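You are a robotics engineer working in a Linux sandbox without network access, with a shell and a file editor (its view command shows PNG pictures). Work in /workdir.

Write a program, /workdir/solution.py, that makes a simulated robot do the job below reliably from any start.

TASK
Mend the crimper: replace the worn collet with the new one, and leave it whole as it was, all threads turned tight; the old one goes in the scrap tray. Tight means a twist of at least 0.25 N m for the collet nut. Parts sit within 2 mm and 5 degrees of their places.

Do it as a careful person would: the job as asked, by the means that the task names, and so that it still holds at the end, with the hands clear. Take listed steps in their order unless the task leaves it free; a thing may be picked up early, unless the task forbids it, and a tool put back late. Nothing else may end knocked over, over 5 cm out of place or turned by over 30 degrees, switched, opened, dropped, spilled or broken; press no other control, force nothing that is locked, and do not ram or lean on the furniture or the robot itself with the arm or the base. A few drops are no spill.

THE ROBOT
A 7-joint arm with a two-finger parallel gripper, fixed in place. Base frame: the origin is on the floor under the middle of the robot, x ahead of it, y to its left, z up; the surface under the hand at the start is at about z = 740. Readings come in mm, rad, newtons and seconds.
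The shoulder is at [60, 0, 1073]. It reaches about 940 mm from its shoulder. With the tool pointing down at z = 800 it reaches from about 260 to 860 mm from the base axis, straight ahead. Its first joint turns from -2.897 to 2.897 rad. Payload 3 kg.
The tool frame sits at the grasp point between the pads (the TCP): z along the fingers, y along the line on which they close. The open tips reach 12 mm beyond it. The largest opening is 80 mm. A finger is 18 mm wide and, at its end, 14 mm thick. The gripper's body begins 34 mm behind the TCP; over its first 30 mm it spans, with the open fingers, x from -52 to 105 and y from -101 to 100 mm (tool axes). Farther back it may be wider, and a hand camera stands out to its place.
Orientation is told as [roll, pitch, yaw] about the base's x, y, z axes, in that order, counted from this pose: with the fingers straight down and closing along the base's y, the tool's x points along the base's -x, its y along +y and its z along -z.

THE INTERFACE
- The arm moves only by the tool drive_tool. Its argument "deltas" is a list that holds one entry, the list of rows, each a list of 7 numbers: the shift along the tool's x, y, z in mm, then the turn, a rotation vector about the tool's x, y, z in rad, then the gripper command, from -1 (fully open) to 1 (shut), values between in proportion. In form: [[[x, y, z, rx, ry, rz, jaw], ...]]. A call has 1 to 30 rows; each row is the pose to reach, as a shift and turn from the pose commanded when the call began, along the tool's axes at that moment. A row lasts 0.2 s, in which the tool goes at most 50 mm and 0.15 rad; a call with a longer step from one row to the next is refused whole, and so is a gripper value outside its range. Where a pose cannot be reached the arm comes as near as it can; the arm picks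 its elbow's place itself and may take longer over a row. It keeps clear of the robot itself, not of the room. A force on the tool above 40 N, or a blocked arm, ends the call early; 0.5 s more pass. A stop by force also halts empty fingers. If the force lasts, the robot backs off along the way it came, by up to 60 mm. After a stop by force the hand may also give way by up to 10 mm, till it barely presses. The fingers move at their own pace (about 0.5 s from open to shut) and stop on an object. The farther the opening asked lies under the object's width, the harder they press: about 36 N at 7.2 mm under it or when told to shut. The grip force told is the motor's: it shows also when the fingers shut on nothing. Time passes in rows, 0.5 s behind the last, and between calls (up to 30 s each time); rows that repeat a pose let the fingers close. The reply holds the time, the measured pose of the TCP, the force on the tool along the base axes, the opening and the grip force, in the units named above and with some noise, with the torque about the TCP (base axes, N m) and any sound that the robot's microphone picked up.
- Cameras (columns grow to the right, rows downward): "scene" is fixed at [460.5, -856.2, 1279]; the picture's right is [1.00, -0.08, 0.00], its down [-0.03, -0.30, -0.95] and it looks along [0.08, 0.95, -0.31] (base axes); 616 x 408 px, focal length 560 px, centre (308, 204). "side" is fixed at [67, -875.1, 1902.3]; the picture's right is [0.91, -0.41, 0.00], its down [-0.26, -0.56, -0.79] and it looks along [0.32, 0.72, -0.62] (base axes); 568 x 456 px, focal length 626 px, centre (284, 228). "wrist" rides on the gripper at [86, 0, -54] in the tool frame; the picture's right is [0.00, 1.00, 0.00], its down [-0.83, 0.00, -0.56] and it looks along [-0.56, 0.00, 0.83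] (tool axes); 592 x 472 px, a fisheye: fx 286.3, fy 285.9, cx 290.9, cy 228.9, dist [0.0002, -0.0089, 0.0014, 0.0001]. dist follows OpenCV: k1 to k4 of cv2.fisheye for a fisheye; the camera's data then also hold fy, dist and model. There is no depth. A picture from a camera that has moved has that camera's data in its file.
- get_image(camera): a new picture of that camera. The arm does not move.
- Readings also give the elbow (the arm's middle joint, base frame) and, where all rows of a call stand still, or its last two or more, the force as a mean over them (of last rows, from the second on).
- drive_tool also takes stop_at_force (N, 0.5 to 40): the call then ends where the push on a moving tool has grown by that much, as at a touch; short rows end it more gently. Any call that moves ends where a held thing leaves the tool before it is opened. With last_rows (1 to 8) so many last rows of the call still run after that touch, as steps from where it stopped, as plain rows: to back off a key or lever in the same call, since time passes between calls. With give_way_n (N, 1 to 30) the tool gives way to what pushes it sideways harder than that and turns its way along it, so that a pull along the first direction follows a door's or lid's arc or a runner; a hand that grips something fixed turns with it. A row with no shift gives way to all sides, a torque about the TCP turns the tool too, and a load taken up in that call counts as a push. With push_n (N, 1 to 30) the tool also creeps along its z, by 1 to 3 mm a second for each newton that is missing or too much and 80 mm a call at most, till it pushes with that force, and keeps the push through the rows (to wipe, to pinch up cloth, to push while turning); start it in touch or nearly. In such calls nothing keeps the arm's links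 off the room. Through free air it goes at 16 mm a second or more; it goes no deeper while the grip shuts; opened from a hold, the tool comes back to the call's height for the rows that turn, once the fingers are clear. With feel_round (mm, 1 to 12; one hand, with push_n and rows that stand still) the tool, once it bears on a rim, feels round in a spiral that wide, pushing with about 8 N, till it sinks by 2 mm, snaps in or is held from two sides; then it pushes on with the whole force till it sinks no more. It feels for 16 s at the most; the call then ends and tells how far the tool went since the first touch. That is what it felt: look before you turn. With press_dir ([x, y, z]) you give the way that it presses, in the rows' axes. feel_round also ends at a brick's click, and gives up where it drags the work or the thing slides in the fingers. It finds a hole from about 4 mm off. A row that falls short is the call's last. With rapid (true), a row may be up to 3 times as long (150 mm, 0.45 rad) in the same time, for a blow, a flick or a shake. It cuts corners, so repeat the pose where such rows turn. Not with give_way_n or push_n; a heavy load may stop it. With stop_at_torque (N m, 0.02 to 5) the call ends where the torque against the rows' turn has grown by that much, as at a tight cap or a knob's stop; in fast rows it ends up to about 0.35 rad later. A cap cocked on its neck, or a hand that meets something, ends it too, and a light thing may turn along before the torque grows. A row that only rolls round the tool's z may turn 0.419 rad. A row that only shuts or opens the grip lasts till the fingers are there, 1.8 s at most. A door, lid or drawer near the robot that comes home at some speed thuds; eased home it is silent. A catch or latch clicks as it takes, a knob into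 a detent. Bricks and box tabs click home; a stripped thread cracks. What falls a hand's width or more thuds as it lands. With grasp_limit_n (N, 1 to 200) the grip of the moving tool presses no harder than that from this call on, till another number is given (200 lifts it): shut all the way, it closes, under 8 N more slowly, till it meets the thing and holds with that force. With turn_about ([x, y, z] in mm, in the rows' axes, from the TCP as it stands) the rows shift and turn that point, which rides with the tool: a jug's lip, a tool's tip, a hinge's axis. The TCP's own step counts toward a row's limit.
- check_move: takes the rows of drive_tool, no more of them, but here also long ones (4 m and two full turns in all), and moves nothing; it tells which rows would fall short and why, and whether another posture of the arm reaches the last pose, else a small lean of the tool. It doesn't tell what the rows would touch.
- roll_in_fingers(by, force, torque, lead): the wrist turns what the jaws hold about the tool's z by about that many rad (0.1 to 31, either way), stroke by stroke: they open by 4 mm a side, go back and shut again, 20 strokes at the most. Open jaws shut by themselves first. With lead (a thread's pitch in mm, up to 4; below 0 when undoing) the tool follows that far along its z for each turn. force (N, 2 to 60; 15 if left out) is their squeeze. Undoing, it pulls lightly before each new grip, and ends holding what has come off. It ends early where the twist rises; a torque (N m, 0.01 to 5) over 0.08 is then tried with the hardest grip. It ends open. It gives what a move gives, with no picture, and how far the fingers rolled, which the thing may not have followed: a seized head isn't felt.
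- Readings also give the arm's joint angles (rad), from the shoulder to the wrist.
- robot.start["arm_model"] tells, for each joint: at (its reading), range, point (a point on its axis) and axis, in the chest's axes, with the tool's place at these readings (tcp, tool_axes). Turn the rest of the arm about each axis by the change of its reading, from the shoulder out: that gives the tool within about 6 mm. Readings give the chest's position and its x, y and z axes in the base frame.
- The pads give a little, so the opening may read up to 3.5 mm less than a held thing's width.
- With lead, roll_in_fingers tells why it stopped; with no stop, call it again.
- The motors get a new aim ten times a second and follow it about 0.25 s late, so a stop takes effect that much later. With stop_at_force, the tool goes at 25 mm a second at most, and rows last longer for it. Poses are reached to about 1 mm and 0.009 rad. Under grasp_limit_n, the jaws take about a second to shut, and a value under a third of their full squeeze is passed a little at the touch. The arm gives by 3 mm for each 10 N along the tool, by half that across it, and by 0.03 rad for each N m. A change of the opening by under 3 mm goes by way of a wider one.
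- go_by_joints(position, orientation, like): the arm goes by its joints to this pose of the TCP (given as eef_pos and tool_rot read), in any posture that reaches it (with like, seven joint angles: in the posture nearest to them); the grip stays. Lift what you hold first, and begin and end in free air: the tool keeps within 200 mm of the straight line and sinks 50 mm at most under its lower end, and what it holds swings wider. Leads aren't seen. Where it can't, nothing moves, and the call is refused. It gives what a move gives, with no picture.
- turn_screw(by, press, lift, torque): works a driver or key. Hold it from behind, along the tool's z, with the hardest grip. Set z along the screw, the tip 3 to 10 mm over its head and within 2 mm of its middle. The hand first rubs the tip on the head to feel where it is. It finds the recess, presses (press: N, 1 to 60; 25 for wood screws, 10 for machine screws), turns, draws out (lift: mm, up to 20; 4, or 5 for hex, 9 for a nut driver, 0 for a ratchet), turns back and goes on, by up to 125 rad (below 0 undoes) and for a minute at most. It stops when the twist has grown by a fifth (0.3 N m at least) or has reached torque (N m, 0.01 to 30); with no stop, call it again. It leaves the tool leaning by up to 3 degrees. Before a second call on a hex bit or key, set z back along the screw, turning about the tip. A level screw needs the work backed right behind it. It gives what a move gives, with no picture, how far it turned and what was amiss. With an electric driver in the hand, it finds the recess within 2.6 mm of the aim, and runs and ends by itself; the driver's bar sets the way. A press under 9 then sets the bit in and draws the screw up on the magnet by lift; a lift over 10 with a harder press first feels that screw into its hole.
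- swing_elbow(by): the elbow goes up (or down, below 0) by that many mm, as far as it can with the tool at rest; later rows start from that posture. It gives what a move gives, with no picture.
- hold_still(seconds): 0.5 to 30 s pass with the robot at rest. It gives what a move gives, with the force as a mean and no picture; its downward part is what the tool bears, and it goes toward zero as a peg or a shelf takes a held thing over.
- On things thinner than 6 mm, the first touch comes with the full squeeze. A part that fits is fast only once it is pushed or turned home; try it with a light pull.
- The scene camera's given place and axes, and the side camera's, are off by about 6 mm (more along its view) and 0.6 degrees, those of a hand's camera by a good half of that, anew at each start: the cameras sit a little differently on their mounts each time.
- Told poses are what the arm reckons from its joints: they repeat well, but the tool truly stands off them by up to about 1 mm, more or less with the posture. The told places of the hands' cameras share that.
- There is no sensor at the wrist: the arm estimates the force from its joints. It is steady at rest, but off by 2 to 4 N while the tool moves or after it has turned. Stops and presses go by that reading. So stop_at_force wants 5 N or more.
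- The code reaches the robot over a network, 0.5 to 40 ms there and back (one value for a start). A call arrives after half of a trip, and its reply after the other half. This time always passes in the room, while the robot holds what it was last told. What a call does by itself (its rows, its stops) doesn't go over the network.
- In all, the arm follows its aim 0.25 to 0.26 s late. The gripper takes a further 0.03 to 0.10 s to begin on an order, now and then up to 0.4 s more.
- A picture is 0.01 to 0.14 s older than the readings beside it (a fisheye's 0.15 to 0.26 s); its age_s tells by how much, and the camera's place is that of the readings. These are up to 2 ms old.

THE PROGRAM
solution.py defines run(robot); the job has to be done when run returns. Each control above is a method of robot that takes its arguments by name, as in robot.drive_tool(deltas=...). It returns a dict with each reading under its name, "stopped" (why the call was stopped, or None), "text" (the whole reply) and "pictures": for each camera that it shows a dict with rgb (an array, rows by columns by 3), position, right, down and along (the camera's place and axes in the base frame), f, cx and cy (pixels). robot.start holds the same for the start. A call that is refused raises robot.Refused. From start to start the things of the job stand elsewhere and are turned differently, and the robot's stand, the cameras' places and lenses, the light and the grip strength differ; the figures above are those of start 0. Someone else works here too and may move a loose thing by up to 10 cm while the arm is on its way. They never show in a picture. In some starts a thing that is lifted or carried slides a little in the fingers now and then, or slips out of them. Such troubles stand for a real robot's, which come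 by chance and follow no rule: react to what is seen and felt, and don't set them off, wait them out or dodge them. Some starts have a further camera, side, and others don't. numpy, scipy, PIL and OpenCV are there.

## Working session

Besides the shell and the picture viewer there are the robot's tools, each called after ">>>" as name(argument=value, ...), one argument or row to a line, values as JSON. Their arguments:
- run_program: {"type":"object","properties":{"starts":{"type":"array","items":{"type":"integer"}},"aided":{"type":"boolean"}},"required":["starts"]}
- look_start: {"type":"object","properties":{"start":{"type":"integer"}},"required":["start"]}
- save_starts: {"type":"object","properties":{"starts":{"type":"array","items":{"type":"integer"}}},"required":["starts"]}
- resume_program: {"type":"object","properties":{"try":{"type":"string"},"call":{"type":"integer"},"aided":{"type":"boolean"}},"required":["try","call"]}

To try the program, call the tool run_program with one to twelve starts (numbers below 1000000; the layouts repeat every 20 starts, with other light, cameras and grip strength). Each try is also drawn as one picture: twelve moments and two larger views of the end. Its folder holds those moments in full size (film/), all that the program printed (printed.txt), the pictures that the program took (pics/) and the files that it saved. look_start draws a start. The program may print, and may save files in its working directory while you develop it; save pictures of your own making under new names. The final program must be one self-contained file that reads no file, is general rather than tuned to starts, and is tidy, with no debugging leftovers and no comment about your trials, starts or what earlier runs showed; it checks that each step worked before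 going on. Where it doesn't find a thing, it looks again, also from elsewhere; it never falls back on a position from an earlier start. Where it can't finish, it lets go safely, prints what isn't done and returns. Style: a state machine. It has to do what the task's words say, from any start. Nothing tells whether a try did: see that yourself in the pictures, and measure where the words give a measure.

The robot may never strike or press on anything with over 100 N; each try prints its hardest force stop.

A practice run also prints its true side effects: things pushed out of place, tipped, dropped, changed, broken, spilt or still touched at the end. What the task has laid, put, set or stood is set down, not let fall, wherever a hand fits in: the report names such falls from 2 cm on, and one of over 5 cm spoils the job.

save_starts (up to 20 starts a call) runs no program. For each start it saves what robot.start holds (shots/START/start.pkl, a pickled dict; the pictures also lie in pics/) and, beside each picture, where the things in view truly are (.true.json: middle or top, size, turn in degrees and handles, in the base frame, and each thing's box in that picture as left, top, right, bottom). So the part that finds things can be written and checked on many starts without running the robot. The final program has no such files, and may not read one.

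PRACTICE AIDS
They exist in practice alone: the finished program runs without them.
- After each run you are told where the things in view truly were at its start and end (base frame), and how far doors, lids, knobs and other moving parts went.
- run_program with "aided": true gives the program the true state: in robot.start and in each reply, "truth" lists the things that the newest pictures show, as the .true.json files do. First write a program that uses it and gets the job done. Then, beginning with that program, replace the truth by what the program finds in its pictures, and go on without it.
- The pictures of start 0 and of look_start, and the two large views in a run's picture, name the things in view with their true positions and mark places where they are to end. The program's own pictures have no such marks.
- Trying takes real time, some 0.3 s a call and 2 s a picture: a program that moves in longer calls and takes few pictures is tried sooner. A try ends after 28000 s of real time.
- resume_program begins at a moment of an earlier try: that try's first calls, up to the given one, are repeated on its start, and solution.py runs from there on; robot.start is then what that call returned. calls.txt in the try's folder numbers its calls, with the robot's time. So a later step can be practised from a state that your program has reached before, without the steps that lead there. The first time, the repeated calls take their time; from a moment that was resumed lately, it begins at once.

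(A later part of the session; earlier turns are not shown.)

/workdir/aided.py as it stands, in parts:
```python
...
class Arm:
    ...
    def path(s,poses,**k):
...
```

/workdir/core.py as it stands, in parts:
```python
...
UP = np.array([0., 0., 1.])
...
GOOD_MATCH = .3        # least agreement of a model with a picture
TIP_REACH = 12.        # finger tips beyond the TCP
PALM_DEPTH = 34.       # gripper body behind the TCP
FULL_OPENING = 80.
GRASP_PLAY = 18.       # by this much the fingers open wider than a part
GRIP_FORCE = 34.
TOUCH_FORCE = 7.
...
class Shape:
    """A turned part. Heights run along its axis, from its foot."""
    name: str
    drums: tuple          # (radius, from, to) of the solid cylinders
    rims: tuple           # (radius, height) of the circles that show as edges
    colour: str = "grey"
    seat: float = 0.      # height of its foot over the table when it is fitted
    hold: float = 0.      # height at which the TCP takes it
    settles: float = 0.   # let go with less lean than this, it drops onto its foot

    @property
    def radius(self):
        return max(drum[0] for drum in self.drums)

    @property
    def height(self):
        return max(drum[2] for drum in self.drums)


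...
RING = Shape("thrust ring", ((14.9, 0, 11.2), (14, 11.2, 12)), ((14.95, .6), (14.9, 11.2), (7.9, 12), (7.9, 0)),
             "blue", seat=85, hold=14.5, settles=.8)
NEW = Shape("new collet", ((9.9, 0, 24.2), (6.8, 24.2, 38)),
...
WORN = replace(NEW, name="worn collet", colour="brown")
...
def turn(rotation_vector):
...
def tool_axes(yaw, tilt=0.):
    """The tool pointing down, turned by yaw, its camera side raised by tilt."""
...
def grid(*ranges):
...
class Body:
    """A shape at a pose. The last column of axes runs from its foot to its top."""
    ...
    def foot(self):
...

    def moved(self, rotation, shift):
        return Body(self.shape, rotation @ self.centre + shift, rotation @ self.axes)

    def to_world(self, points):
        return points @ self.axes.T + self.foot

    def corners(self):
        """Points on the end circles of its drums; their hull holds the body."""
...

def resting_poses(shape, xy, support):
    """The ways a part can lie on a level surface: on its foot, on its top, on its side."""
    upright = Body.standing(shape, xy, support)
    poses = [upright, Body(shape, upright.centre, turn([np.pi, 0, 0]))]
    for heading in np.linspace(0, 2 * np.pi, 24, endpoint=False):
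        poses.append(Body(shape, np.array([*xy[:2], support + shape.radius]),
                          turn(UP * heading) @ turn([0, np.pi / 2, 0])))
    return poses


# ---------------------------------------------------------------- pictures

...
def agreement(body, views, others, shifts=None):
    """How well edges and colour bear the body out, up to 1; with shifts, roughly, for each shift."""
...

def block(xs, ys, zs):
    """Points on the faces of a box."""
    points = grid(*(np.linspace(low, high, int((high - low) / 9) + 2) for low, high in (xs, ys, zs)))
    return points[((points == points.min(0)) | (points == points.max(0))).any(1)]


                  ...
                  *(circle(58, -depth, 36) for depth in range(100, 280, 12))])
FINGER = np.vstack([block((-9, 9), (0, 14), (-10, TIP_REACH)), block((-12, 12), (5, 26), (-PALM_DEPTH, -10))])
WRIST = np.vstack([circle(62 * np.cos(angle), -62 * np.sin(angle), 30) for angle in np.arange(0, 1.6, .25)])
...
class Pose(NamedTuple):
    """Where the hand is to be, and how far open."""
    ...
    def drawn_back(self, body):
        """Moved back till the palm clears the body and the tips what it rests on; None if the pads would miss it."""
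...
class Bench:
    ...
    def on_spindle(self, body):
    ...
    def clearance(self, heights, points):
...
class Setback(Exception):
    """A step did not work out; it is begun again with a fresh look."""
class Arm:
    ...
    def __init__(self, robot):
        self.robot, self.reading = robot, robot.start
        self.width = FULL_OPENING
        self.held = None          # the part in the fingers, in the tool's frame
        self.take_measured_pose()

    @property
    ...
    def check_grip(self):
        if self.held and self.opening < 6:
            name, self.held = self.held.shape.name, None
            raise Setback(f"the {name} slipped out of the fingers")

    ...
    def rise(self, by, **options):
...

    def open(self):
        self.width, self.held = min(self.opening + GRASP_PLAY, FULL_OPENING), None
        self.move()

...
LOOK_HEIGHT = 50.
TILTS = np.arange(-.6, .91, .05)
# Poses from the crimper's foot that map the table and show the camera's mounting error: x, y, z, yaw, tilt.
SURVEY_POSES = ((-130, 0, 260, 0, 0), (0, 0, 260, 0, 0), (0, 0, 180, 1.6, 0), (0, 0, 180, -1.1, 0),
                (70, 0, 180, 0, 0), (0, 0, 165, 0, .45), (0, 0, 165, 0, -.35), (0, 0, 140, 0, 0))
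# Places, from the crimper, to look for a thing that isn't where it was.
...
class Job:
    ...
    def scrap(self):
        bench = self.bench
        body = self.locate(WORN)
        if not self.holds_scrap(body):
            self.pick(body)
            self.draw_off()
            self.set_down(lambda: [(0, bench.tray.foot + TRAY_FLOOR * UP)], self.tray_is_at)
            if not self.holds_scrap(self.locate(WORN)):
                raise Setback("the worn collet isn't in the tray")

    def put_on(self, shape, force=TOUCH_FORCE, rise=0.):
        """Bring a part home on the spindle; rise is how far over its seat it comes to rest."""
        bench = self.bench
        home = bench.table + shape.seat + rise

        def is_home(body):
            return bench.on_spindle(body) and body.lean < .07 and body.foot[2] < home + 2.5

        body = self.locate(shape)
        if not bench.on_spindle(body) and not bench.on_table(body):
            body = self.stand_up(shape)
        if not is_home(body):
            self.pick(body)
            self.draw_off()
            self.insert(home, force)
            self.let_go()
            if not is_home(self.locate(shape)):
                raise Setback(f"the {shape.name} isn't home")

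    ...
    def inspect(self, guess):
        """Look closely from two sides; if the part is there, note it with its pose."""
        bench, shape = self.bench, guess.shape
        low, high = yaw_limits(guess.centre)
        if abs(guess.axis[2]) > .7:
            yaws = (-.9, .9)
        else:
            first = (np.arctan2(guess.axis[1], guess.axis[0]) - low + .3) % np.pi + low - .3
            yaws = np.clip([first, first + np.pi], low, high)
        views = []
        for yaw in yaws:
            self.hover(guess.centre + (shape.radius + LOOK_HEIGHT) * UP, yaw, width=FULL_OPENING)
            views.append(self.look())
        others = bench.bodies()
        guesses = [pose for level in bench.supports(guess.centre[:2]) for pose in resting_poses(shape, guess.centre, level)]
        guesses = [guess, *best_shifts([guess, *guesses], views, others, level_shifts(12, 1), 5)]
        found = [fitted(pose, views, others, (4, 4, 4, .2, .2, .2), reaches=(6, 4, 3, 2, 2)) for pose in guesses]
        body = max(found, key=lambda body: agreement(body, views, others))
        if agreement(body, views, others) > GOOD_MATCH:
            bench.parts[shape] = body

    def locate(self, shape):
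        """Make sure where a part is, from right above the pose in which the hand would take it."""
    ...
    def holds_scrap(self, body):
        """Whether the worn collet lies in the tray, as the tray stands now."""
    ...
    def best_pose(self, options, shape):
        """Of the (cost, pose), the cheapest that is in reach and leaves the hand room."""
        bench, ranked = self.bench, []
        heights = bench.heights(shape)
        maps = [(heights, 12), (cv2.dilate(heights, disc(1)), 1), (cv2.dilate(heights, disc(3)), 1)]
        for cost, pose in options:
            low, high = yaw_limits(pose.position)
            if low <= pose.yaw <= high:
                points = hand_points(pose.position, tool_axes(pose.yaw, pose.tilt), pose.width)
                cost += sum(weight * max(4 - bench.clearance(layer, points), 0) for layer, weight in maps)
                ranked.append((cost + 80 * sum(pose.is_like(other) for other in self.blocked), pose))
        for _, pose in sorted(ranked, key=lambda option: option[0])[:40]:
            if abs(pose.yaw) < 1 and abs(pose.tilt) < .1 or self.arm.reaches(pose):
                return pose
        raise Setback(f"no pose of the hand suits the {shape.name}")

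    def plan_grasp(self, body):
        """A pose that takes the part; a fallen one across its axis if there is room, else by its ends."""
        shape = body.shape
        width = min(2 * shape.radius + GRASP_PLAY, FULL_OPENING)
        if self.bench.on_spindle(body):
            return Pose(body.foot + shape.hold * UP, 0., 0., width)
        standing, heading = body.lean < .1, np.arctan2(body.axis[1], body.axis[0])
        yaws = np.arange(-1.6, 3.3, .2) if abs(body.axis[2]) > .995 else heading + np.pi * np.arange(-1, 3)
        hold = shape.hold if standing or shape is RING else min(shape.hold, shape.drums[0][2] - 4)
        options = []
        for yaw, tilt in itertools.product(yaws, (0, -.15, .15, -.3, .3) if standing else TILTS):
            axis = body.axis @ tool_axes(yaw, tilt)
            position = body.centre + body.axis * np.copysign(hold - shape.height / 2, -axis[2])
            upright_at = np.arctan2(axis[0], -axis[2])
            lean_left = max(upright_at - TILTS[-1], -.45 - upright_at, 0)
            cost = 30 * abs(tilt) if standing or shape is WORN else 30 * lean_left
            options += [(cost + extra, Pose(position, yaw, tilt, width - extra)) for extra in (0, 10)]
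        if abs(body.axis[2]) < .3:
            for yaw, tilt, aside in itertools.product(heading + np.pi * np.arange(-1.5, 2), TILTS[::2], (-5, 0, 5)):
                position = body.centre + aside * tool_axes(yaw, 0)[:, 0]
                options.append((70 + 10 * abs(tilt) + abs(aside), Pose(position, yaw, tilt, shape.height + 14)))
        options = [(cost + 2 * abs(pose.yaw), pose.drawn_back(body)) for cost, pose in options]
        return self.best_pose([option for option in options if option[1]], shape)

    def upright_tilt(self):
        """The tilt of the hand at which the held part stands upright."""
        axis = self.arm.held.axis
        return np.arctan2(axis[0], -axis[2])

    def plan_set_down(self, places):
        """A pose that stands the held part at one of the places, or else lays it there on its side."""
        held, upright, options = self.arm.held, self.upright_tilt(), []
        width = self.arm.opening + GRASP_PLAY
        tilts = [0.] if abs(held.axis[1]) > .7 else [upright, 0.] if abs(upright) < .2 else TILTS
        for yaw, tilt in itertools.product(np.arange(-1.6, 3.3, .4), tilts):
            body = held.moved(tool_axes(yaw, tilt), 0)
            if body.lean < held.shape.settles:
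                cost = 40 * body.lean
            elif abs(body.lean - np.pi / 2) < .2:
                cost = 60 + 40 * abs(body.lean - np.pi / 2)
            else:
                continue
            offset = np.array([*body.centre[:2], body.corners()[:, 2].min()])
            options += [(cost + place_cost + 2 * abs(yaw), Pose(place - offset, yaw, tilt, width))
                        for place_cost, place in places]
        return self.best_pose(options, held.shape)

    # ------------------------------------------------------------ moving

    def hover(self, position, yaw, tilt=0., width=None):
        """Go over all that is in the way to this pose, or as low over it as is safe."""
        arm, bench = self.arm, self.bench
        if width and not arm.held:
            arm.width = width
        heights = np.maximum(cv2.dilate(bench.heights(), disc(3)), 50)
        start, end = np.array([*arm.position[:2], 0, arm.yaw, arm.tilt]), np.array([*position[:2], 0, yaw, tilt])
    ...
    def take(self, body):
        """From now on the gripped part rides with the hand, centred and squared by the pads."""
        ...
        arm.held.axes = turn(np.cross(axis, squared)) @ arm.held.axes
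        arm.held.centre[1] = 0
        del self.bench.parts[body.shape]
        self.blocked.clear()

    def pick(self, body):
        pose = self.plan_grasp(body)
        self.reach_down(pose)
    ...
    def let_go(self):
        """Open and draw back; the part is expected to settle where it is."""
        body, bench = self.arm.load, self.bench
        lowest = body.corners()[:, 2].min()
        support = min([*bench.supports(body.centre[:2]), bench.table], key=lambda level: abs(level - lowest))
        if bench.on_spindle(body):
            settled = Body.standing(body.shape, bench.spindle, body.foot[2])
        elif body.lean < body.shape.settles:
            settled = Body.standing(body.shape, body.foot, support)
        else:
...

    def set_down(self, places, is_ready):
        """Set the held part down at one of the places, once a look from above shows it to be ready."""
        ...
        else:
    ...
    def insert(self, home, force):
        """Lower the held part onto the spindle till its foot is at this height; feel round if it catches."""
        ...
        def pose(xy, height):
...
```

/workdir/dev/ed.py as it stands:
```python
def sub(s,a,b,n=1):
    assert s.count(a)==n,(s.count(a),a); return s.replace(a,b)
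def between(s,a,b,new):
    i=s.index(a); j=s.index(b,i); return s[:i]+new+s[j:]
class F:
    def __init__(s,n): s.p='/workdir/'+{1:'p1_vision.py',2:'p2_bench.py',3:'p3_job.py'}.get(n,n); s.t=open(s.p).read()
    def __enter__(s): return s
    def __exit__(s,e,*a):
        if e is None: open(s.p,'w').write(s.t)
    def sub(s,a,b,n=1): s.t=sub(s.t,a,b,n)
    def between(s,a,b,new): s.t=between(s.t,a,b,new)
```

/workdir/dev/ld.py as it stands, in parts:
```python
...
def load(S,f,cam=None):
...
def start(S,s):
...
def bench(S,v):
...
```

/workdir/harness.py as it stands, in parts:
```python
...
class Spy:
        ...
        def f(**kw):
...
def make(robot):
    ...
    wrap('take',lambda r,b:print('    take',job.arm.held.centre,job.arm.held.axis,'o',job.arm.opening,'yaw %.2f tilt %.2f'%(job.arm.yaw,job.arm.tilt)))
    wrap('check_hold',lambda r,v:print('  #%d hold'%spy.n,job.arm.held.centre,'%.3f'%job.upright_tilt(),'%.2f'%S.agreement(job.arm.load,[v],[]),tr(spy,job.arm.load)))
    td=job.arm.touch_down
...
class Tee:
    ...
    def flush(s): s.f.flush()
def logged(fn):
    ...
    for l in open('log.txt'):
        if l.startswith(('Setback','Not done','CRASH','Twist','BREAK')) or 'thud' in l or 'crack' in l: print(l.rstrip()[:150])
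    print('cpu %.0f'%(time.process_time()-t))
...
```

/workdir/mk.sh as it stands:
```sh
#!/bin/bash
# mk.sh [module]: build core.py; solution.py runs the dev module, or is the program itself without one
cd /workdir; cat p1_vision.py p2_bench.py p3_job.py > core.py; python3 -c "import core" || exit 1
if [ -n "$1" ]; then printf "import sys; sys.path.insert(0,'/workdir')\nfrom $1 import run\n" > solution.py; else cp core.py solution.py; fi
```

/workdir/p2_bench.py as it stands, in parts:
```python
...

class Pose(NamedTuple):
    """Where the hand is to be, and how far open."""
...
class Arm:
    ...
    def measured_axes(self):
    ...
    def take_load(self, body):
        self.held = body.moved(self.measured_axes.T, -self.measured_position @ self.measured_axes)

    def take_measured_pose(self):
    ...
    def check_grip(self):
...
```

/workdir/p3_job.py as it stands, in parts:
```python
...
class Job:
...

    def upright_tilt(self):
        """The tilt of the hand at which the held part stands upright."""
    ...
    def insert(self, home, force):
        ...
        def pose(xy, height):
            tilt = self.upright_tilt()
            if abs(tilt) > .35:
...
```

```bash
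cd /workdir && cp core.py dev/core_ctx3.py && cat > /tmp/e1.py <<'EOF'
import sys; sys.path.insert(0,'/workdir/dev')
from ed import F
with F(1) as f:
    f.sub('''GRASP_PLAY = 18.       # by this much the fingers open wider than a part
''','''GRASP_PLAY = 18.       # by this much the fingers open wider than a part to take it
RELEASE_PLAY = 11.     # and by this much to let it go
''')
    f.sub('''    settles: float = 0.   # let go with less lean than this, it drops onto its foot
''','''    settles: float = 0.   # let go with less lean than this, it drops onto its foot
    reversible: bool = False
''')
    f.sub('''"blue", seat=85, hold=14.5, settles=.8)''','''"blue", seat=85, hold=14.5, settles=.8, reversible=True)''')
    f.sub('''    def moved(self, rotation, shift):
        return Body(self.shape, rotation @ self.centre + shift, rotation @ self.axes)
''','''    def moved(self, rotation, shift):
        return Body(self.shape, rotation @ self.centre + shift, rotation @ self.axes)

    def reversed(self):
        return Body(self.shape, self.centre, self.axes * [1, -1, -1])
''')
    f.between('def resting_poses','# ---------------------------------------------------------------- pictures','''def lying(shape, xy, support, heading):
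    return Body(shape, np.array([*xy[:2], support + shape.radius]), turn(UP * heading) @ turn([0, np.pi / 2, 0]))


def resting_poses(shape, xy, support):
    """The ways a part can rest on a level surface: on its foot, on its top, on its side."""
    upright = Body.standing(shape, xy, support)
    poses = [upright] if shape.reversible else [upright, upright.reversed()]
    return poses + [lying(shape, xy, support, heading) for heading in np.linspace(0, 2 * np.pi, 24, endpoint=False)]


''')
with F(2) as f:
    f.sub('''def block(xs, ys, zs):
    """Points on the faces of a box."""
    points = grid(*(np.linspace(low, high, int((high - low) / 9) + 2) for low, high in (xs, ys, zs)))
''','''def block(xs, ys, zs, step=9):
    """Points on the faces of a box."""
    points = grid(*(np.linspace(low, high, int((high - low) / step) + 2) for low, high in (xs, ys, zs)))
''')
    f.sub('''FINGER = np.vstack([block((-9, 9), (0, 14), (-10, TIP_REACH)), block((-12, 12), (5, 26), (-PALM_DEPTH, -10))])''',
          '''FINGER = np.vstack([block((-9, 9), (0, 14), (-10, TIP_REACH), 4), block((-12, 12), (5, 26), (-PALM_DEPTH, -10), 6)])''')
    f.sub('''        self.held = None          # the part in the fingers, in the tool's frame
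''','''        self.held = None          # the part in the fingers, in the tool's frame
        self.dropped = set()      # shapes that slipped out and have not been picked up since
''')
    f.sub('''            name, self.held = self.held.shape.name, None
            raise Setback(f"the {name} slipped out of the fingers")''','''            shape, self.held = self.held.shape, None
            self.dropped.add(shape)
            raise Setback(f"the {shape.name} slipped out of the fingers")''')
    f.sub('''    def open(self):
        self.width, self.held = min(self.opening + GRASP_PLAY, FULL_OPENING), None''','''    def open(self, play=GRASP_PLAY):
        self.width, self.held = min(self.opening + play, FULL_OPENING), None''')
with F(3) as f:
    f.sub('''TILTS = np.arange(-.6, .91, .05)
''','''TILTS = np.arange(-.6, .91, .05)
SET_DOWN_TILTS = (-.45, .85)      # those that leave the hand clear of the table
LYING_LEAN = .4                   # let go with its axis this near to level, a part stays on its side
''')
    f.sub('''        if not self.holds_scrap(body):
            self.pick(body)''','''        if WORN in self.arm.dropped or not self.holds_scrap(body):
            self.pick(body)''')
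    f.sub('''        if not is_home(body):
            self.pick(body)''','''        if shape in self.arm.dropped or not is_home(body):
            self.pick(body)''')
    f.sub('''        if agreement(body, views, others) > GOOD_MATCH:
            bench.parts[shape] = body

    def locate''','''        if agreement(body, views, others) > GOOD_MATCH:
            bench.parts[shape] = body

    def locate''')
    f.between('''    def plan_grasp(self, body):''','''    def upright_tilt''','''    def plan_grasp(self, body):
        """A pose that takes the part; a fallen one so that it can be stood up, or else only moved."""
        shape = body.shape
        width = min(2 * shape.radius + GRASP_PLAY, FULL_OPENING)
        if self.bench.on_spindle(body):
            return Pose(body.foot + shape.hold * UP, 0., 0., width)
        standing, heading = body.lean < .1, np.arctan2(body.axis[1], body.axis[0])
        yaws = np.arange(-1.6, 3.3, .2) if abs(body.axis[2]) > .995 else heading + np.pi * np.arange(-1, 3)
        hold = shape.hold if standing else min(shape.hold, shape.drums[0][2] - 5)
        options = []
        for yaw, tilt in itertools.product(yaws, (0, -.15, .15, -.3, .3) if standing else TILTS):
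            axis = body.axis @ tool_axes(yaw, tilt)
            position = body.centre + body.axis * np.copysign(hold - shape.height / 2, -axis[2])
            upright_at = np.arctan2(axis[0], -axis[2]) if not shape.reversible else np.arctan(-axis[0] / axis[2])
            lean = abs(upright_at - np.clip(upright_at, *SET_DOWN_TILTS))
            if standing or shape is WORN:
                cost = 30 * abs(tilt)
            elif lean < shape.settles or lean < np.pi / 2 + LYING_LEAN < body.lean:
                cost = 30 * lean
            else:
                cost = 100 + 10 * abs(tilt)
            options += [(cost + extra, Pose(position, yaw, tilt, width - extra)) for extra in (0, 10)]
        if abs(body.axis[2]) < .3:
            for yaw, tilt, aside in itertools.product(heading + np.pi * np.arange(-1.5, 2), TILTS[::2], (-5, 0, 5)):
                position = body.centre + aside * tool_axes(yaw, 0)[:, 0]
                cost = (30 if shape is WORN else 105) + 10 * abs(tilt) + abs(aside)
                options.append((cost, Pose(position, yaw, tilt, shape.height + 14)))
        options = [(cost + 2 * abs(pose.yaw), pose.drawn_back(body)) for cost, pose in options]
        return self.best_pose([option for option in options if option[1]], shape)

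''')
    f.between('''    def plan_set_down(self, places):''','''    # ------------------------------------------------------------ moving''','''    def plan_set_down(self, places):
        """A pose that stands the held part at one of the places; failing that, on its side or on its top."""
        held, upright, options = self.arm.held, self.upright_tilt(), []
        shape, width = held.shape, self.arm.opening + RELEASE_PLAY
        tilts = [0.] if abs(held.axis[1]) > .7 else [upright, 0.] if abs(upright) < .2 else TILTS
        rests = ((0, shape.settles), (np.pi / 2, LYING_LEAN), (np.pi, shape.settles))
        for yaw, tilt in itertools.product(np.arange(-1.6, 3.3, .4), tilts):
            body = held.moved(tool_axes(yaw, tilt), 0)
            offset = np.array([*body.centre[:2], body.corners()[:, 2].min()])
            for lean, tolerance in rests:
                if abs(body.lean - lean) < tolerance:
                    cost = 40 * abs(body.lean - lean) + (20 * abs(tilt) if shape is WORN else 40 * lean)
                    options += [(cost + place_cost + 2 * abs(yaw), Pose(place - offset, yaw, tilt, width))
                                for place_cost, place in places]
        return self.best_pose(options, shape)

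''')
    f.sub('max(4 - bench.clearance(layer, points), 0)','max(3 - bench.clearance(layer, points), 0)')
    f.sub('''        arm.held.centre[1] = 0
        del self.bench.parts[body.shape]
''','''        arm.held.centre[1] = 0
        if body.shape.reversible and arm.held.axis[2] > 0:
            arm.held = arm.held.reversed()
        del self.bench.parts[body.shape]
        arm.dropped.discard(body.shape)
''')
    f.between('''        elif body.lean < body.shape.settles:
            settled''','''    def set_down''','''        elif body.lean < shape.settles:
            settled = Body.standing(shape, body.foot, support)
        elif body.lean > np.pi - shape.settles:
            settled = Body.standing(shape, body.reversed().foot, support).reversed()
        else:
            settled = lying(shape, body.centre, support, np.arctan2(body.axis[1], body.axis[0]))
        bench.parts[shape] = settled
        self.arm.open(RELEASE_PLAY)
        self.arm.rise(LOOK_HEIGHT, step=15)

''')
    f.sub('''        body, bench = self.arm.load, self.bench
        lowest =''','''        body, shape, bench = self.arm.load, self.arm.held.shape, self.bench
        lowest =''')
    f.sub('settled = Body.standing(body.shape, bench.spindle, body.foot[2])','settled = Body.standing(shape, bench.spindle, body.foot[2])')
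EOF
python3 /tmp/e1.py && ./mk.sh harness && ls runs | tail -15 && cat runs/025_start11/log.txt | tail -60 | cut -c1-170
```

```text
024_start17
024_start18
024_start19
024_start8
024_start9
025_start11
025_start13
025_start14
025_start15
025_start16
025_start18
025_start2
025_start5
025_start7
025_start8
  calibrated [510.41 220.15 739.68] [ 1.46 -1.51  0.06]
  #10 search new collet [650.08 114.63 758.68] [0. 0. 1.] err [ 1.08  0.63 -0.32] true tilt 0
Done: find the crimper, the tray and the new collet
  #11 locate finger guard [510.51 220.16 818.68] lean 0.00 0.79 err [ 0.51  0.16 -0.32] true tilt 0
    take [-0.06  0.   13.12] [ 0.  0. -1.] o 58.2 yaw 0.00 tilt 0.00
    ! pop  [510.6, 220.2, 885.9] o 58.2 t 53.4
  #12 hold [-0.6   0.19 13.07] 0.004 0.81 err [ 1.38  0.39 -0.47] true tilt 0
    touch True foot [366.32 219.28 739.53] lean 0.00 yaw -0.00 tilt 0.00 t 62.4
  #13 locate finger guard [365.32 219.56 768.68] lean 0.00 0.82 err [ 0.32  0.56 -0.32] true tilt 0
Done: take off the finger guard
  #14 locate collet nut [510.38 220.31 823.77] lean 0.00 0.78 err [ 0.38  0.31 -0.23] true tilt 0
    take [0.01 0.   4.5 ] [-0.  0. -1.] o 42.6 yaw 1.51 tilt 0.00
  #15 hold [-1.3   0.08  4.46] -0.002 0.73 err [ 1.01 -0.21 -1.56] true tilt 0
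    touch True foot [504.81  80.62 738.74] lean 0.00 yaw -0.00 tilt -0.00 t 170.5
  #16 locate collet nut [503.96  80.64 756.18] lean 0.00 0.67 err [ 0.96 -0.36  0.18] true tilt 0
Done: take off the collet nut
  #17 locate thrust ring [510.09 220.3  830.68] lean 0.00 0.87 err [ 0.09  0.3  -0.32] true tilt 0
    take [0.83 0.   8.52] [-0.  0. -1.] o 29.1 yaw 0.00 tilt 0.00
    ! thud stopped in row 7: the held thing left the tool; the commanded pose is now the measured one [380.9, 360.7, 867.4] o 0.0 t 191.7
Setback (take off the thrust ring): the thrust ring slipped out of the fingers
  #21 inspect [425.29 217.88 744.19] [-0.01 -0.01 -1.  ] 0.91
  #21 search thrust ring [425.05 218.26 745.44] [-0.04 -0.02 -1.  ] err [ 0.05  0.26 -0.56] true tilt 180
  #22 locate thrust ring [425.56 218.1  745.44] lean 3.10 0.46 err [ 0.56  0.1  -0.56] true tilt 180
  #23 locate thrust ring [425.59 218.22 745.44] lean 3.10 0.47 err [ 0.59  0.22 -0.56] true tilt 180
    take [-0.46  0.    8.86] [-0.06 -0.    1.  ] o 28.3 yaw -0.00 tilt 0.10
Setback (take off the thrust ring): no pose of the hand suits the thrust ring
Setback (free the hand): no pose of the hand suits the thrust ring
Setback (free the hand): no pose of the hand suits the thrust ring
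Setback (free the hand): no pose of the hand suits the thrust ring
Setback (free the hand): no pose of the hand suits the thrust ring
Not done: take off the thrust ring; put the worn collet in the scrap tray; fit the new collet; fit the thrust ring; screw the collet nut on and tighten it; fit the finger
Setback (give up): no pose of the hand suits the thrust ring
    touch True foot [425.43 217.79 754.03] lean 3.10 yaw -0.00 tilt 0.10 t 240.6
```

```bash
cd /workdir && cat > /tmp/e2.py <<'EOF'
import sys; sys.path.insert(0,'/workdir/dev')
from ed import F
with F(2) as f:
    f.sub('''class Pose(NamedTuple):''','''def upright_tilt(held):
    """The tilt of the hand at which a part, given in the tool's frame, stands upright."""
    return np.arctan2(held.axis[0], -held.axis[2])


def in_tool_frame(body, position, axes):
    """The body as the tool at this pose sees it; a reversible one with its top to the palm."""
    held = body.moved(axes.T, -position @ axes)
    return held.reversed() if body.shape.reversible and held.axis[2] > 0 else held


class Pose(NamedTuple):''')
    f.sub('''        self.held = body.moved(self.measured_axes.T, -self.measured_position @ self.measured_axes)''',
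          '''        self.held = in_tool_frame(body, self.measured_position, self.measured_axes)''')
with F(3) as f:
    f.sub('''            axis = body.axis @ tool_axes(yaw, tilt)
            position = body.centre + body.axis * np.copysign(hold - shape.height / 2, -axis[2])
            upright_at = np.arctan2(axis[0], -axis[2]) if not shape.reversible else np.arctan(-axis[0] / axis[2])
''','''            axes = tool_axes(yaw, tilt)
            position = body.centre + body.axis * np.copysign(hold - shape.height / 2, -body.axis @ axes[:, 2])
            upright_at = upright_tilt(in_tool_frame(body, position, axes))
''')
    f.between('    def upright_tilt(self):','    def plan_set_down','')
    f.sub('self.upright_tilt(), []','upright_tilt(self.arm.held), []')
    f.sub('tilt = self.upright_tilt()','tilt = upright_tilt(arm.held)')
    f.sub('''        if body.shape.reversible and arm.held.axis[2] > 0:
            arm.held = arm.held.reversed()
''','')
with F('harness.py') as f:
    f.sub("job.upright_tilt()","S.upright_tilt(job.arm.held)")
    f.sub("'Twist','BREAK'","'Twist','BREAK','DROP'")
EOF
python3 /tmp/e2.py && cat > droptest.py <<'EOF'
"""dev only: lets parts fall on purpose during carries, to exercise the recovery"""
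import sys; sys.path.insert(0,'/workdir')
import numpy as np, core as S, harness as H, json
def run(robot):
    cfg=json.load(open('/workdir/drop.json'))
    job,spy=H.make(robot); arm=job.arm
    rng=np.random.default_rng([cfg['seed'],int(abs(robot.start['eef_pos'][0])*10),int(abs(robot.start['eef_pos'][1])*10),int(robot.start['pictures']['wrist']['rgb'].sum()%9973)])
    left=[cfg['max']]; done={}
    drive=arm.drive
    def d(poses,**o):
        if arm.held and left[0] and np.linalg.norm((poses[-1][0]-arm.position)[:2])>60:
            n=arm.held.shape.name
            if done.get(n,0)<cfg.get('each',1) and rng.random()<cfg['p'].get(n,0):
                done[n]=done.get(n,0)+1; left[0]-=1
                k=int(rng.integers(0,len(poses))); rows=arm.rows(poses)
                rows=rows[:k+3]
                for r in rows[k:]: r[6]=max(1-2*(arm.opening+14)/80,-1)
                rows+= [rows[-1]]*3
                arm.reading=spy.drive_tool(deltas=[rows]); arm.take_measured_pose()
                print('DROP',n,arm.position)
                arm.reading=spy.drive_tool(deltas=[[[0,0,-30,0,0,0,rows[-1][6]]]*2+[[0,0,-30,0,0,0,1]]*6]); arm.take_measured_pose()
                arm.check_grip(); raise S.Setback('still held?')
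        return drive(poses,**o)
    arm.drive=d
    H.logged(job.run); sys.stdout.flush()
EOF
./mk.sh harness
```

```text
(no output)
```

>>> run_program(
  starts=[11,16,18,15],
  aided=true,
)

```text
start 11: the program ran to its end; ended at 749 s after 422 calls; force stops 0; side effects: none; picture: runs/026_start11/film.png
truly, at the start (base frame, mm): new collet middle [649.0, 114.0, 759.0], turned -52.0 degrees; collet nut middle [510.0, 220.0, 824.0], turned -90.0 degrees; finger guard middle [510.0, 220.0, 819.0], turned -90.0 degrees; scrap top [580.0, 375.0, 744.0], turned -90.0 degrees; scrap tray middle [580.0, 375.0, 755.0], turned -90.0 degrees
truly, at the end (base frame, mm): new collet middle [510.0, 220.0, 820.0], turned -98.0 degrees; collet nut middle [510.0, 220.0, 824.0], turned -139.0 degrees; finger guard middle [510.0, 220.0, 819.0], turned -90.0 degrees; worn collet middle [580.0, 376.0, 763.0], turned -90.0 degrees; scrap top [580.0, 375.0, 744.0], turned -90.0 degrees; scrap tray middle [580.0, 375.0, 755.0], turned -90.0 degrees; red plug middle [509.0, -68.0, 746.0], turned -90.0 degrees; leaflet middle [786.0, 144.0, 873.0], turned -92.0 degrees; red air hose middle [393.0, -110.0, 743.0]; red plug middle [509.0, -152.0, 746.0], turned -90.0 degrees
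Setback (fit the new collet): the new collet doesn't go home
Twist on the collet nut: 0.28 N m
Twist on the collet nut: 0.47 N m
cpu 16

start 16: the program ran to its end; ended at 527 s after 319 calls; force stops 0; side effects: none; picture: runs/026_start16/film.png
truly, at the start (base frame, mm): new collet middle [692.0, 246.0, 759.0], turned 50.0 degrees; collet nut middle [560.0, 220.0, 824.0], turned -90.0 degrees; finger guard middle [560.0, 220.0, 819.0], turned -90.0 degrees; worn collet middle [560.0, 220.0, 820.0], turned -90.0 degrees; scrap top [630.0, 375.0, 744.0], turned -90.0 degrees; red plug middle [559.0, -68.0, 746.0], turned -90.0 degrees; red air hose middle [443.0, -110.0, 743.0]; red plug middle [559.0, -152.0, 746.0], turned -90.0 degrees
truly, at the end (base frame, mm): new collet middle [560.0, 220.0, 820.0], turned -134.0 degrees; collet nut middle [560.0, 220.0, 824.0], turned -129.0 degrees; finger guard middle [560.0, 220.0, 819.0], turned -90.0 degrees; worn collet middle [630.0, 376.0, 763.0], turned -90.0 degrees; scrap top [630.0, 375.0, 744.0], turned -90.0 degrees; scrap tray middle [630.0, 375.0, 755.0], turned -90.0 degrees; red plug middle [559.0, -68.0, 746.0], turned -90.0 degrees; leaflet middle [828.0, 217.0, 873.0], turned -89.0 degrees; red air hose middle [443.0, -110.0, 743.0]; red plug middle [559.0, -152.0, 746.0], turned -90.0 degrees
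Setback (fit the thrust ring): the thrust ring slipped out of the fingers
Twist on the collet nut: 0.42 N m
cpu 15

start 18: the program ran to its end; ended at 535 s after 336 calls; force stops 0; side effects: none; picture: runs/026_start18/film.png
truly, at the start (base frame, mm): new collet middle [498.0, 263.0, 759.0], turned 53.0 degrees; finger guard middle [610.0, 220.0, 819.0], turned -90.0 degrees; scrap top [680.0, 375.0, 744.0], turned -90.0 degrees
truly, at the end (base frame, mm): new collet middle [610.0, 220.0, 820.0], turned 54.0 degrees; collet nut middle [610.0, 220.0, 824.0], turned -128.0 degrees; finger guard middle [610.0, 220.0, 819.0], turned -91.0 degrees; worn collet middle [679.0, 376.0, 763.0], turned -90.0 degrees; scrap top [681.0, 375.0, 744.0], turned -90.0 degrees; scrap tray middle [681.0, 375.0, 755.0], turned -90.0 degrees; red plug middle [609.0, -68.0, 746.0], turned -90.0 degrees; red air hose middle [493.0, -110.0, 743.0]; leaflet middle [913.0, 180.0, 873.0], turned -100.0 degrees; red plug middle [609.0, -152.0, 746.0], turned -90.0 degrees
Setback (fit the thrust ring): the thrust ring slipped out of the fingers
Twist on the collet nut: 0.43 N m
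cpu 15

start 15: the program ran to its end; ended at 663 s after 421 calls; force stops 0; side effects: none; picture: runs/026_start15/film.png
truly, at the start (base frame, mm): new collet middle [725.0, 127.0, 759.0], turned -105.0 degrees; collet nut middle [610.0, 170.0, 824.0], turned -90.0 degrees; finger guard middle [610.0, 170.0, 819.0], turned -90.0 degrees; scrap top [680.0, 325.0, 744.0], turned -90.0 degrees; scrap tray middle [680.0, 325.0, 755.0], turned -90.0 degrees
truly, at the end (base frame, mm): new collet middle [610.0, 170.0, 820.0], turned -60.0 degrees; collet nut middle [610.0, 170.0, 824.0], turned 29.0 degrees; finger guard middle [610.0, 170.0, 819.0], turned -90.0 degrees; worn collet middle [679.0, 326.0, 763.0], turned -90.0 degrees; scrap top [681.0, 326.0, 744.0], turned -90.0 degrees; scrap tray middle [681.0, 326.0, 755.0], turned -90.0 degrees; red plug middle [609.0, -118.0, 746.0], turned -90.0 degrees; leaflet middle [868.0, 129.0, 873.0], turned -92.0 degrees; red air hose middle [493.0, -160.0, 743.0]; red plug middle [609.0, -202.0, 746.0], turned -90.0 degrees
Setback (take off the finger guard): the arm was stopped in row 11: the held thing left the tool; the commanded pose is now the measured one
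Setback (free the hand): the finger guard slipped out of the fingers
Setback (screw the collet nut on and tighten it): the collet nut slipped out of the fingers
Twist on the collet nut: 0.43 N m
cpu 28
```

```bash
cd /workdir && cat solution.py && grep -n -A45 "Done: put the worn" runs/026_start11/log.txt | cut -c1-170; echo; head -30 runs/026_start15/log.txt | cut -c1-190
```

```text
import sys; sys.path.insert(0,'/workdir')
from harness import run
28:Done: put the worn collet in the scrap tray
29-  #24 locate new collet [649.4  114.3  758.47] lean 0.00 0.74 err [ 0.4   0.3  -0.53] true tilt 0
30-    take [2.54 0.   7.93] [-0.29 -0.   -0.96] o 18.9 yaw -0.00 tilt -0.30
31-  #25 hold [2.58 0.1  7.93] -0.298 0.58 err [ 0.36  0.28 -0.24] true tilt 0
32-    touch True foot [510.16 220.15 802.26] lean 0.00 yaw 0.00 tilt -0.30 t 250.3
33-  #26 hold [2.81 0.12 7.94] -0.298 0.57 err [-0.36  0.21 -0.61] true tilt 0
34-    touch True foot [510.24 220.47 801.99] lean 0.00 yaw 0.00 tilt -0.30 t 258.1
35-    touch True foot [509.84 220.47 802.09] lean 0.00 yaw 0.00 tilt -0.30 t 264.4
36-    touch True foot [510.84 220.27 812.39] lean 0.00 yaw 0.00 tilt -0.30 t 269.8
37-    touch True foot [510.04 219.87 802.19] lean 0.00 yaw 0.00 tilt -0.30 t 275.8
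38-    touch True foot [509.94 220.47 802.09] lean 0.00 yaw 0.00 tilt -0.30 t 282.0
39-    touch True foot [508.34 220.07 813.69] lean 0.00 yaw 0.00 tilt -0.30 t 287.6
40-    touch True foot [511.14 220.57 813.29] lean 0.00 yaw 0.00 tilt -0.30 t 292.5
41-    touch True foot [509.7  220.02 802.19] lean 0.00 yaw 0.00 tilt -0.30 t 298.3
42-    touch True foot [510.84 221.17 813.49] lean 0.00 yaw 0.00 tilt -0.30 t 303.6
43-    touch True foot [509.84 220.27 802.19] lean 0.00 yaw 0.00 tilt -0.30 t 309.5
44-    touch True foot [510.32 219.92 802.19] lean 0.00 yaw 0.00 tilt -0.30 t 315.7
45-    touch True foot [507.02 220.07 814.29] lean 0.00 yaw 0.00 tilt -0.30 t 321.1
46-    touch True foot [512.14 220.07 813.89] lean 0.00 yaw 0.00 tilt -0.30 t 326.0
47-    touch True foot [510.44 219.72 802.09] lean 0.00 yaw 0.00 tilt -0.30 t 331.9
48-    touch True foot [510.34 220.67 812.39] lean 0.00 yaw 0.00 tilt -0.30 t 337.4
49-Setback (fit the new collet): the new collet doesn't go home
50-  #27 hold [2.79 0.16 7.93] -0.298 0.51 err [ 0.47  0.02 -0.6 ] true tilt 1
51-    touch True foot [392.24 309.14 739.4 ] lean 0.00 yaw -0.80 tilt -0.30 t 348.1
52-  #28 locate new collet [391.52 309.31 758.47] lean 0.00 0.77 err [-0.48  0.31 -0.53] true tilt 0
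53-    take [0.28 0.   9.33] [ 0.  0. -1.] o 18.9 yaw -0.00 tilt 0.00
54-  #29 hold [0.03 0.08 9.33] 0.000 0.65 err [-0.25 -0.4  -0.93] true tilt 0
55-    touch True foot [510.22 219.83 800.37] lean 0.00 yaw 0.00 tilt 0.00 t 371.7
56-  #30 locate new collet [510.11 220.11 819.47] lean 0.00 0.63 err [ 0.11  0.11 -0.53] true tilt 0
57-Done: fit the new collet
58-  #31 locate thrust ring [416.67  84.67 745.47] lean 0.00 0.85 err [ 0.67 -0.33 -0.53] true tilt 0
59-    take [0.15 0.   8.33] [-0.  0. -1.] o 28.5 yaw 0.20 tilt 0.00
60-  #32 hold [0.05 0.04 8.33] -0.002 0.72 err [ 0.4  -0.14 -1.03] true tilt 0
61-    touch True foot [510.33 219.97 824.37] lean 0.00 yaw 0.00 tilt -0.00 t 398.9
62-  #33 locate thrust ring [509.88 220.1  830.47] lean 0.00 0.85 err [-0.12  0.1  -0.53] true tilt 0
63-Done: fit the thrust ring
64-  #34 locate collet nut [503.13  81.93 755.97] lean 0.00 0.69 err [ 0.13 -0.07 -0.03] true tilt 0
65-    take [0.37 0.   4.13] [ 0. -0. -1.] o 42.6 yaw -0.00 tilt 0.00
66-  #35 hold [0.09 0.07 4.11] 0.000 0.82 err [-0.29 -0.33 -0.81] true tilt 0
67-    touch True foot [510.07 220.18 813.49] lean 0.00 yaw 0.00 tilt 0.00 t 426.4
68-  #36 locate collet nut [510.25 220.1  829.01] lean 0.00 0.81 err [ 0.25  0.1  -0.99] true tilt 0
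69-    roll 17.977 None [510.0, 219.9, 830.3] [-0.001, -0.005, -2.084] 
70-    roll 4.119 the twist at the wrist rose to the torque asked for [511.5, 221.4, 832.8] [0.0, -0.011, 0.886] 
71-Twist on the collet nut: 0.28 N m
72-    roll 6.475 None [514.0, 223.1, 834.5] [0.0, -0.014, -2.459] 
73-    roll 2.374 the twist at the wrist rose to the torque asked for [510.0, 219.9, 836.0] [0.0, 0.0, 0.534] 

  calibrated [610.02 170.19 739.7 ] [ 0.67 -1.44 -0.79]
  #10 search new collet [725.38 127.53 758.7 ] [0. 0. 1.] err [ 0.38  0.53 -0.3 ] true tilt 0
Done: find the crimper, the tray and the new collet
  #11 locate finger guard [610.13 170.28 818.7 ] lean 0.00 0.79 err [ 0.13  0.28 -0.3 ] true tilt 0
    take [-0.39  0.   13.3 ] [-0. -0. -1.] o 58.1 yaw 0.00 tilt 0.00
    ! pop stopped in row 11: the held thing left the tool; the commanded pose is now the measured on [609.8, 170.4, 884.7] o 11.4 t 52.3
Setback (take off the finger guard): the arm was stopped in row 11: the held thing left the tool; the commanded pose is now the measured one
Setback (free the hand): the finger guard slipped out of the fingers
  #15 inspect [610.09 170.35 819.78] [ 0. -0.  1.] 0.88
  #15 search finger guard [609.97 170.85 820.05] [ 0.   -0.01  1.  ] err [-0.03  0.85  0.05] true tilt 0
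  #16 locate finger guard [610.99 170.37 818.7 ] lean 0.00 0.82 err [ 0.99  0.37 -1.3 ] true tilt 0
    take [ 0.36  0.   12.3 ] [ 0.  0. -1.] o 58.1 yaw 0.00 tilt 0.00
  #17 hold [ 1.28  0.05 10.95] -0.003 0.82 err [-0.23  0.58  0.56] true tilt 0
    touch True foot [463.38 169.34 739.86] lean 0.01 yaw -0.00 tilt 0.00 t 96.2
  #18 locate finger guard [463.77 169.35 768.7 ] lean 0.00 0.74 err [-0.23  0.35 -0.3 ] true tilt 0
Done: take off the finger guard
  #19 locate collet nut [609.96 170.2  823.95] lean 0.00 0.76 err [-0.04  0.2  -0.05] true tilt 0
    take [0.01 0.   4.5 ] [-0.  0. -1.] o 42.8 yaw 1.37 tilt 0.00
  #20 hold [-0.07  0.    4.49] -0.002 0.78 err [ 0.09  0.09 -0.09] true tilt 0
    touch True foot [584.83  30.94 740.21] lean 0.00 yaw -0.00 tilt -0.00 t 200.5
  #21 locate collet nut [584.84  31.47 756.2 ] lean 0.00 0.71 err [-0.16  0.47  0.2 ] true tilt 0
Done: take off the collet nut
  #22 locate thrust ring [609.58 170.17 830.7 ] lean 0.00 0.90 err [-0.42  0.17 -0.3 ] true tilt 0
    take [-0.06  0.    8.2 ] [-0. -0. -1.] o 29.3 yaw 0.00 tilt 0.00
  #23 hold [-0.63 -0.06  8.19] -0.002 0.68 err [ 0.02  0.54 -0.59] true tilt 0
    touch True foot [498.83  28.96 739.51] lean 0.00 yaw 0.40 tilt -0.00 t 226.8
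  #24 locate thrust ring [498.58  28.65 745.7 ] lean 0.00 0.82 err [-0.42 -0.35 -0.3 ] true tilt 0
Done: take off the thrust ring
  #25 locate worn collet [609.24 170.3  819.7 ] lean 0.00 0.69 err [-0.76  0.3  -0.3 ] true tilt 0
    take [0.34 0.   9.3 ] [ 0.  0. -1.] o 18.8 yaw 0.00 tilt 0.00
```

```bash
cd /workdir && for d in runs/026_start*; do echo $d; tail -8 $d/log.txt | cut -c1-150; done; grep -h "^    !" runs/02[3-6]*/log.txt | awk '{print $2}' | sort | uniq -c
```

```text
runs/026_start11
    take [ 0.42  0.   12.93] [-0. -0. -1.] o 58.2 yaw -0.00 tilt 0.00
  #39 hold [-0.21  0.15 12.88] -0.000 0.82 err [ 0.61 -0.35 -0.38] true tilt 0
    touch True foot [510.5  220.15 789.32] lean 0.00 yaw 0.00 tilt -0.00 t 731.5
  #40 locate finger guard [510.04 220.14 818.47] lean 0.00 0.82 err [ 0.04  0.14 -0.53] true tilt 0
Done: fit the finger guard
  #41 locate worn collet [579.59 376.31 762.47] lean 0.00 0.70 err [-0.41  0.31 -0.53] true tilt 0
  #43 locate finger guard [510.37 220.15 818.47] lean 0.00 0.83 err [ 0.37  0.15 -0.53] true tilt 0
Done: check the finished job
runs/026_start15
  #56 hold [-0.55  0.04 13.19] -0.000 0.83 err [-0.35 -0.16 -0.39] true tilt 0
    ! snap stopped in row 23: the force on the tool changed by as much as was asked; the commanded po [609.6, 170.3, 832.1] o 58.1 t 644.3
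    touch True foot [610.14 170.34 789.91] lean 0.00 yaw 0.00 tilt -0.00 t 644.3
  #57 locate finger guard [610.04 170.06 818.7 ] lean 0.00 0.81 err [ 0.04  0.06 -0.3 ] true tilt 0
Done: fit the finger guard
  #58 locate worn collet [678.62 325.64 762.7 ] lean 0.00 0.70 err [-0.38 -0.36 -0.3 ] true tilt 0
  #60 locate finger guard [609.94 170.14 818.7 ] lean 0.00 0.84 err [-0.06  0.14 -0.3 ] true tilt 0
Done: check the finished job
runs/026_start16
  #40 hold [-0.42  0.18 13.41] -0.001 0.80 err [ 1.46  0.26 -0.71] true tilt 0
    ! snap stopped in row 22: the force on the tool changed by as much as was asked; the commanded po [560.4, 219.8, 831.8] o 58.3 t 509.2
    touch True foot [560.69 220.06 789.39] lean 0.00 yaw 0.00 tilt -0.00 t 509.2
  #41 locate finger guard [560.39 219.69 818.74] lean 0.00 0.81 err [ 0.39 -0.31 -0.26] true tilt 0
Done: fit the finger guard
  #42 locate worn collet [629.72 375.61 762.74] lean 0.00 0.70 err [-0.28 -0.39 -0.26] true tilt 0
  #44 locate finger guard [560.67 219.96 818.74] lean 0.00 0.84 err [ 0.67 -0.04 -0.26] true tilt 0
Done: check the finished job
runs/026_start18
  #41 hold [-0.26  0.24 12.83] -0.003 0.84 err [-0.41  0.11  0.37] true tilt 0
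    ! snap stopped in row 23: the force on the tool changed by as much as was asked; the commanded po [609.8, 219.7, 831.7] o 58.3 t 517.9
    touch True foot [610.15 219.85 789.87] lean 0.00 yaw 0.00 tilt -0.00 t 517.9
  #42 locate finger guard [610.32 219.87 818.77] lean 0.00 0.88 err [ 0.32 -0.13 -0.23] true tilt 0
Done: fit the finger guard
  #43 locate worn collet [678.71 375.62 762.77] lean 0.00 0.67 err [-0.29 -0.38 -0.23] true tilt 0
  #45 locate finger guard [610.32 219.83 818.77] lean 0.00 0.87 err [ 0.32 -0.17 -0.23] true tilt 0
Done: check the finished job
     20 pop
     11 snap
     10 stopped
      2 thud
```

```bash
cd /workdir && for d in runs/0{19,20,21,22,23,24,25,26}_start*; do [ -f $d/log.txt ] || continue; echo "$d pop=$(grep -c '! pop' $d/log.txt) snap=$(grep -c '! snap' $d/log.txt) done=$(grep -c 'Done: fit the finger' $d/log.txt) $(grep -B3 'Done: fit the finger' $d/log.txt | grep touch | cut -c1-60)"; done; ls runs/026_start11 | head -20; tail -22 runs/026_start11/calls.txt | cut -c1-220
```

```text
runs/023_start0 pop=1 snap=1 done=1     touch True foot [609.64 320.16 790.06] lean 0.00 yaw 0.0
runs/023_start2 pop=1 snap=0 done=0 
runs/023_start3 pop=1 snap=1 done=1     touch True foot [610.56 320.68 790.08] lean 0.00 yaw 0.0
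runs/023_start4 pop=1 snap=0 done=1     touch True foot [509.29 169.11 789.38] lean 0.00 yaw 0.0
runs/023_start5 pop=1 snap=0 done=0 
runs/023_start6 pop=1 snap=1 done=1     touch True foot [509.76 320.36 789.99] lean 0.00 yaw 0.0
runs/024_start10 pop=0 snap=0 done=0 
runs/024_start11 pop=0 snap=0 done=0 
runs/024_start12 pop=0 snap=0 done=0 
runs/024_start13 pop=0 snap=0 done=0 
runs/024_start14 pop=0 snap=0 done=0 
runs/024_start15 pop=0 snap=0 done=0 
runs/024_start16 pop=0 snap=0 done=0 
runs/024_start17 pop=0 snap=0 done=0 
runs/024_start18 pop=0 snap=0 done=0 
runs/024_start19 pop=0 snap=0 done=0 
runs/024_start8 pop=0 snap=0 done=0 
runs/024_start9 pop=0 snap=0 done=0 
runs/025_start11 pop=1 snap=0 done=0 
runs/025_start13 pop=1 snap=1 done=1     touch True foot [510.77 270.02 789.83] lean 0.00 yaw 0.0
runs/025_start14 pop=1 snap=0 done=1     touch True foot [510.68 320.48 790.48] lean 0.00 yaw 0.0
runs/025_start15 pop=1 snap=1 done=1     touch True foot [610.38 170.11 789.72] lean 0.00 yaw 0.0
runs/025_start16 pop=1 snap=0 done=0 
runs/025_start18 pop=1 snap=1 done=1     touch True foot [610.37 219.56 789.81] lean 0.00 yaw 0.0
runs/025_start2 pop=1 snap=1 done=1     touch True foot [560.14 369.99 789.84] lean 0.00 yaw 0.0
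runs/025_start5 pop=1 snap=1 done=1     touch True foot [661.14 169.51 790.93] lean 0.00 yaw 0.0
runs/025_start7 pop=1 snap=0 done=1     touch True foot [460.98 369.13 789.93] lean 0.00 yaw 0.0
runs/025_start8 pop=1 snap=0 done=1     touch True foot [510.09 169.96 790.06] lean 0.00 yaw 0.0
runs/026_start11 pop=1 snap=0 done=1     touch True foot [510.5  220.15 789.32] lean 0.00 yaw 0.0
runs/026_start15 pop=1 snap=1 done=1     touch True foot [610.14 170.34 789.91] lean 0.00 yaw 0.0
runs/026_start16 pop=1 snap=1 done=1     touch True foot [560.69 220.06 789.39] lean 0.00 yaw 0.0
runs/026_start18 pop=1 snap=1 done=1     touch True foot [610.15 219.85 789.87] lean 0.00 yaw 0.0
calls.txt
film
film.png
log.txt
pics
printed.txt
solution.py
x_001_find_crimper.pkl
x_001_find_crimper.png
x_002_find_crimper.pkl
x_002_find_crimper.png
x_003_survey.pkl
x_003_survey.png
x_004_survey.pkl
x_004_survey.png
x_005_survey.pkl
x_005_survey.png
x_006_survey.pkl
x_006_survey.png
x_007_survey.pkl
401 723.2 s hold_still
402 723.2 s get_image
403 724.4 s drive_tool
404 725.6 s drive_tool
405 726.5 s drive_tool
406 731.5 s drive_tool
407 732.6 s drive_tool
408 734.2 s drive_tool
409 735.3 s drive_tool
410 736.7 s hold_still
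411 736.7 s get_image
412 738.8 s drive_tool
413 739.9 s drive_tool
414 741.3 s hold_still
415 741.3 s get_image
416 742.8 s hold_still
417 742.9 s get_image
418 744.2 s drive_tool
419 745.9 s drive_tool
420 747.3 s hold_still
421 747.3 s get_image
422 749.0 s drive_tool
```

```bash
cd /workdir && grep -n "509.2 s" runs/026_start16/calls.txt; cat > exp9.py <<'EOF'
import sys; sys.path.insert(0,'/workdir')
import numpy as np, core as S
def run(robot):
    def st(r,tag): print(tag,r['eef_pos'],'F',r['force'],'o',r['opening'],r.get('heard') or '',(r['stopped'] or '')[:40])
    r=robot.start; st(r,'start'); print(r['text'][:600])
    def mv(dz,**k):
        r=robot.drive_tool(deltas=[[[0,0,-dz,0,0,0,1]]*4],**k); st(r,'%+.1f'%dz); return r
    st(robot.hold_still(seconds=1),'still')
    for i in range(14): mv(1.)
    for i in range(20):
        r=mv(-1.)
        if r['force'][2]>28: break
    for i in range(18): mv(1.)
EOF
./mk.sh exp9
```

```text
303:303 509.2 s drive_tool
```

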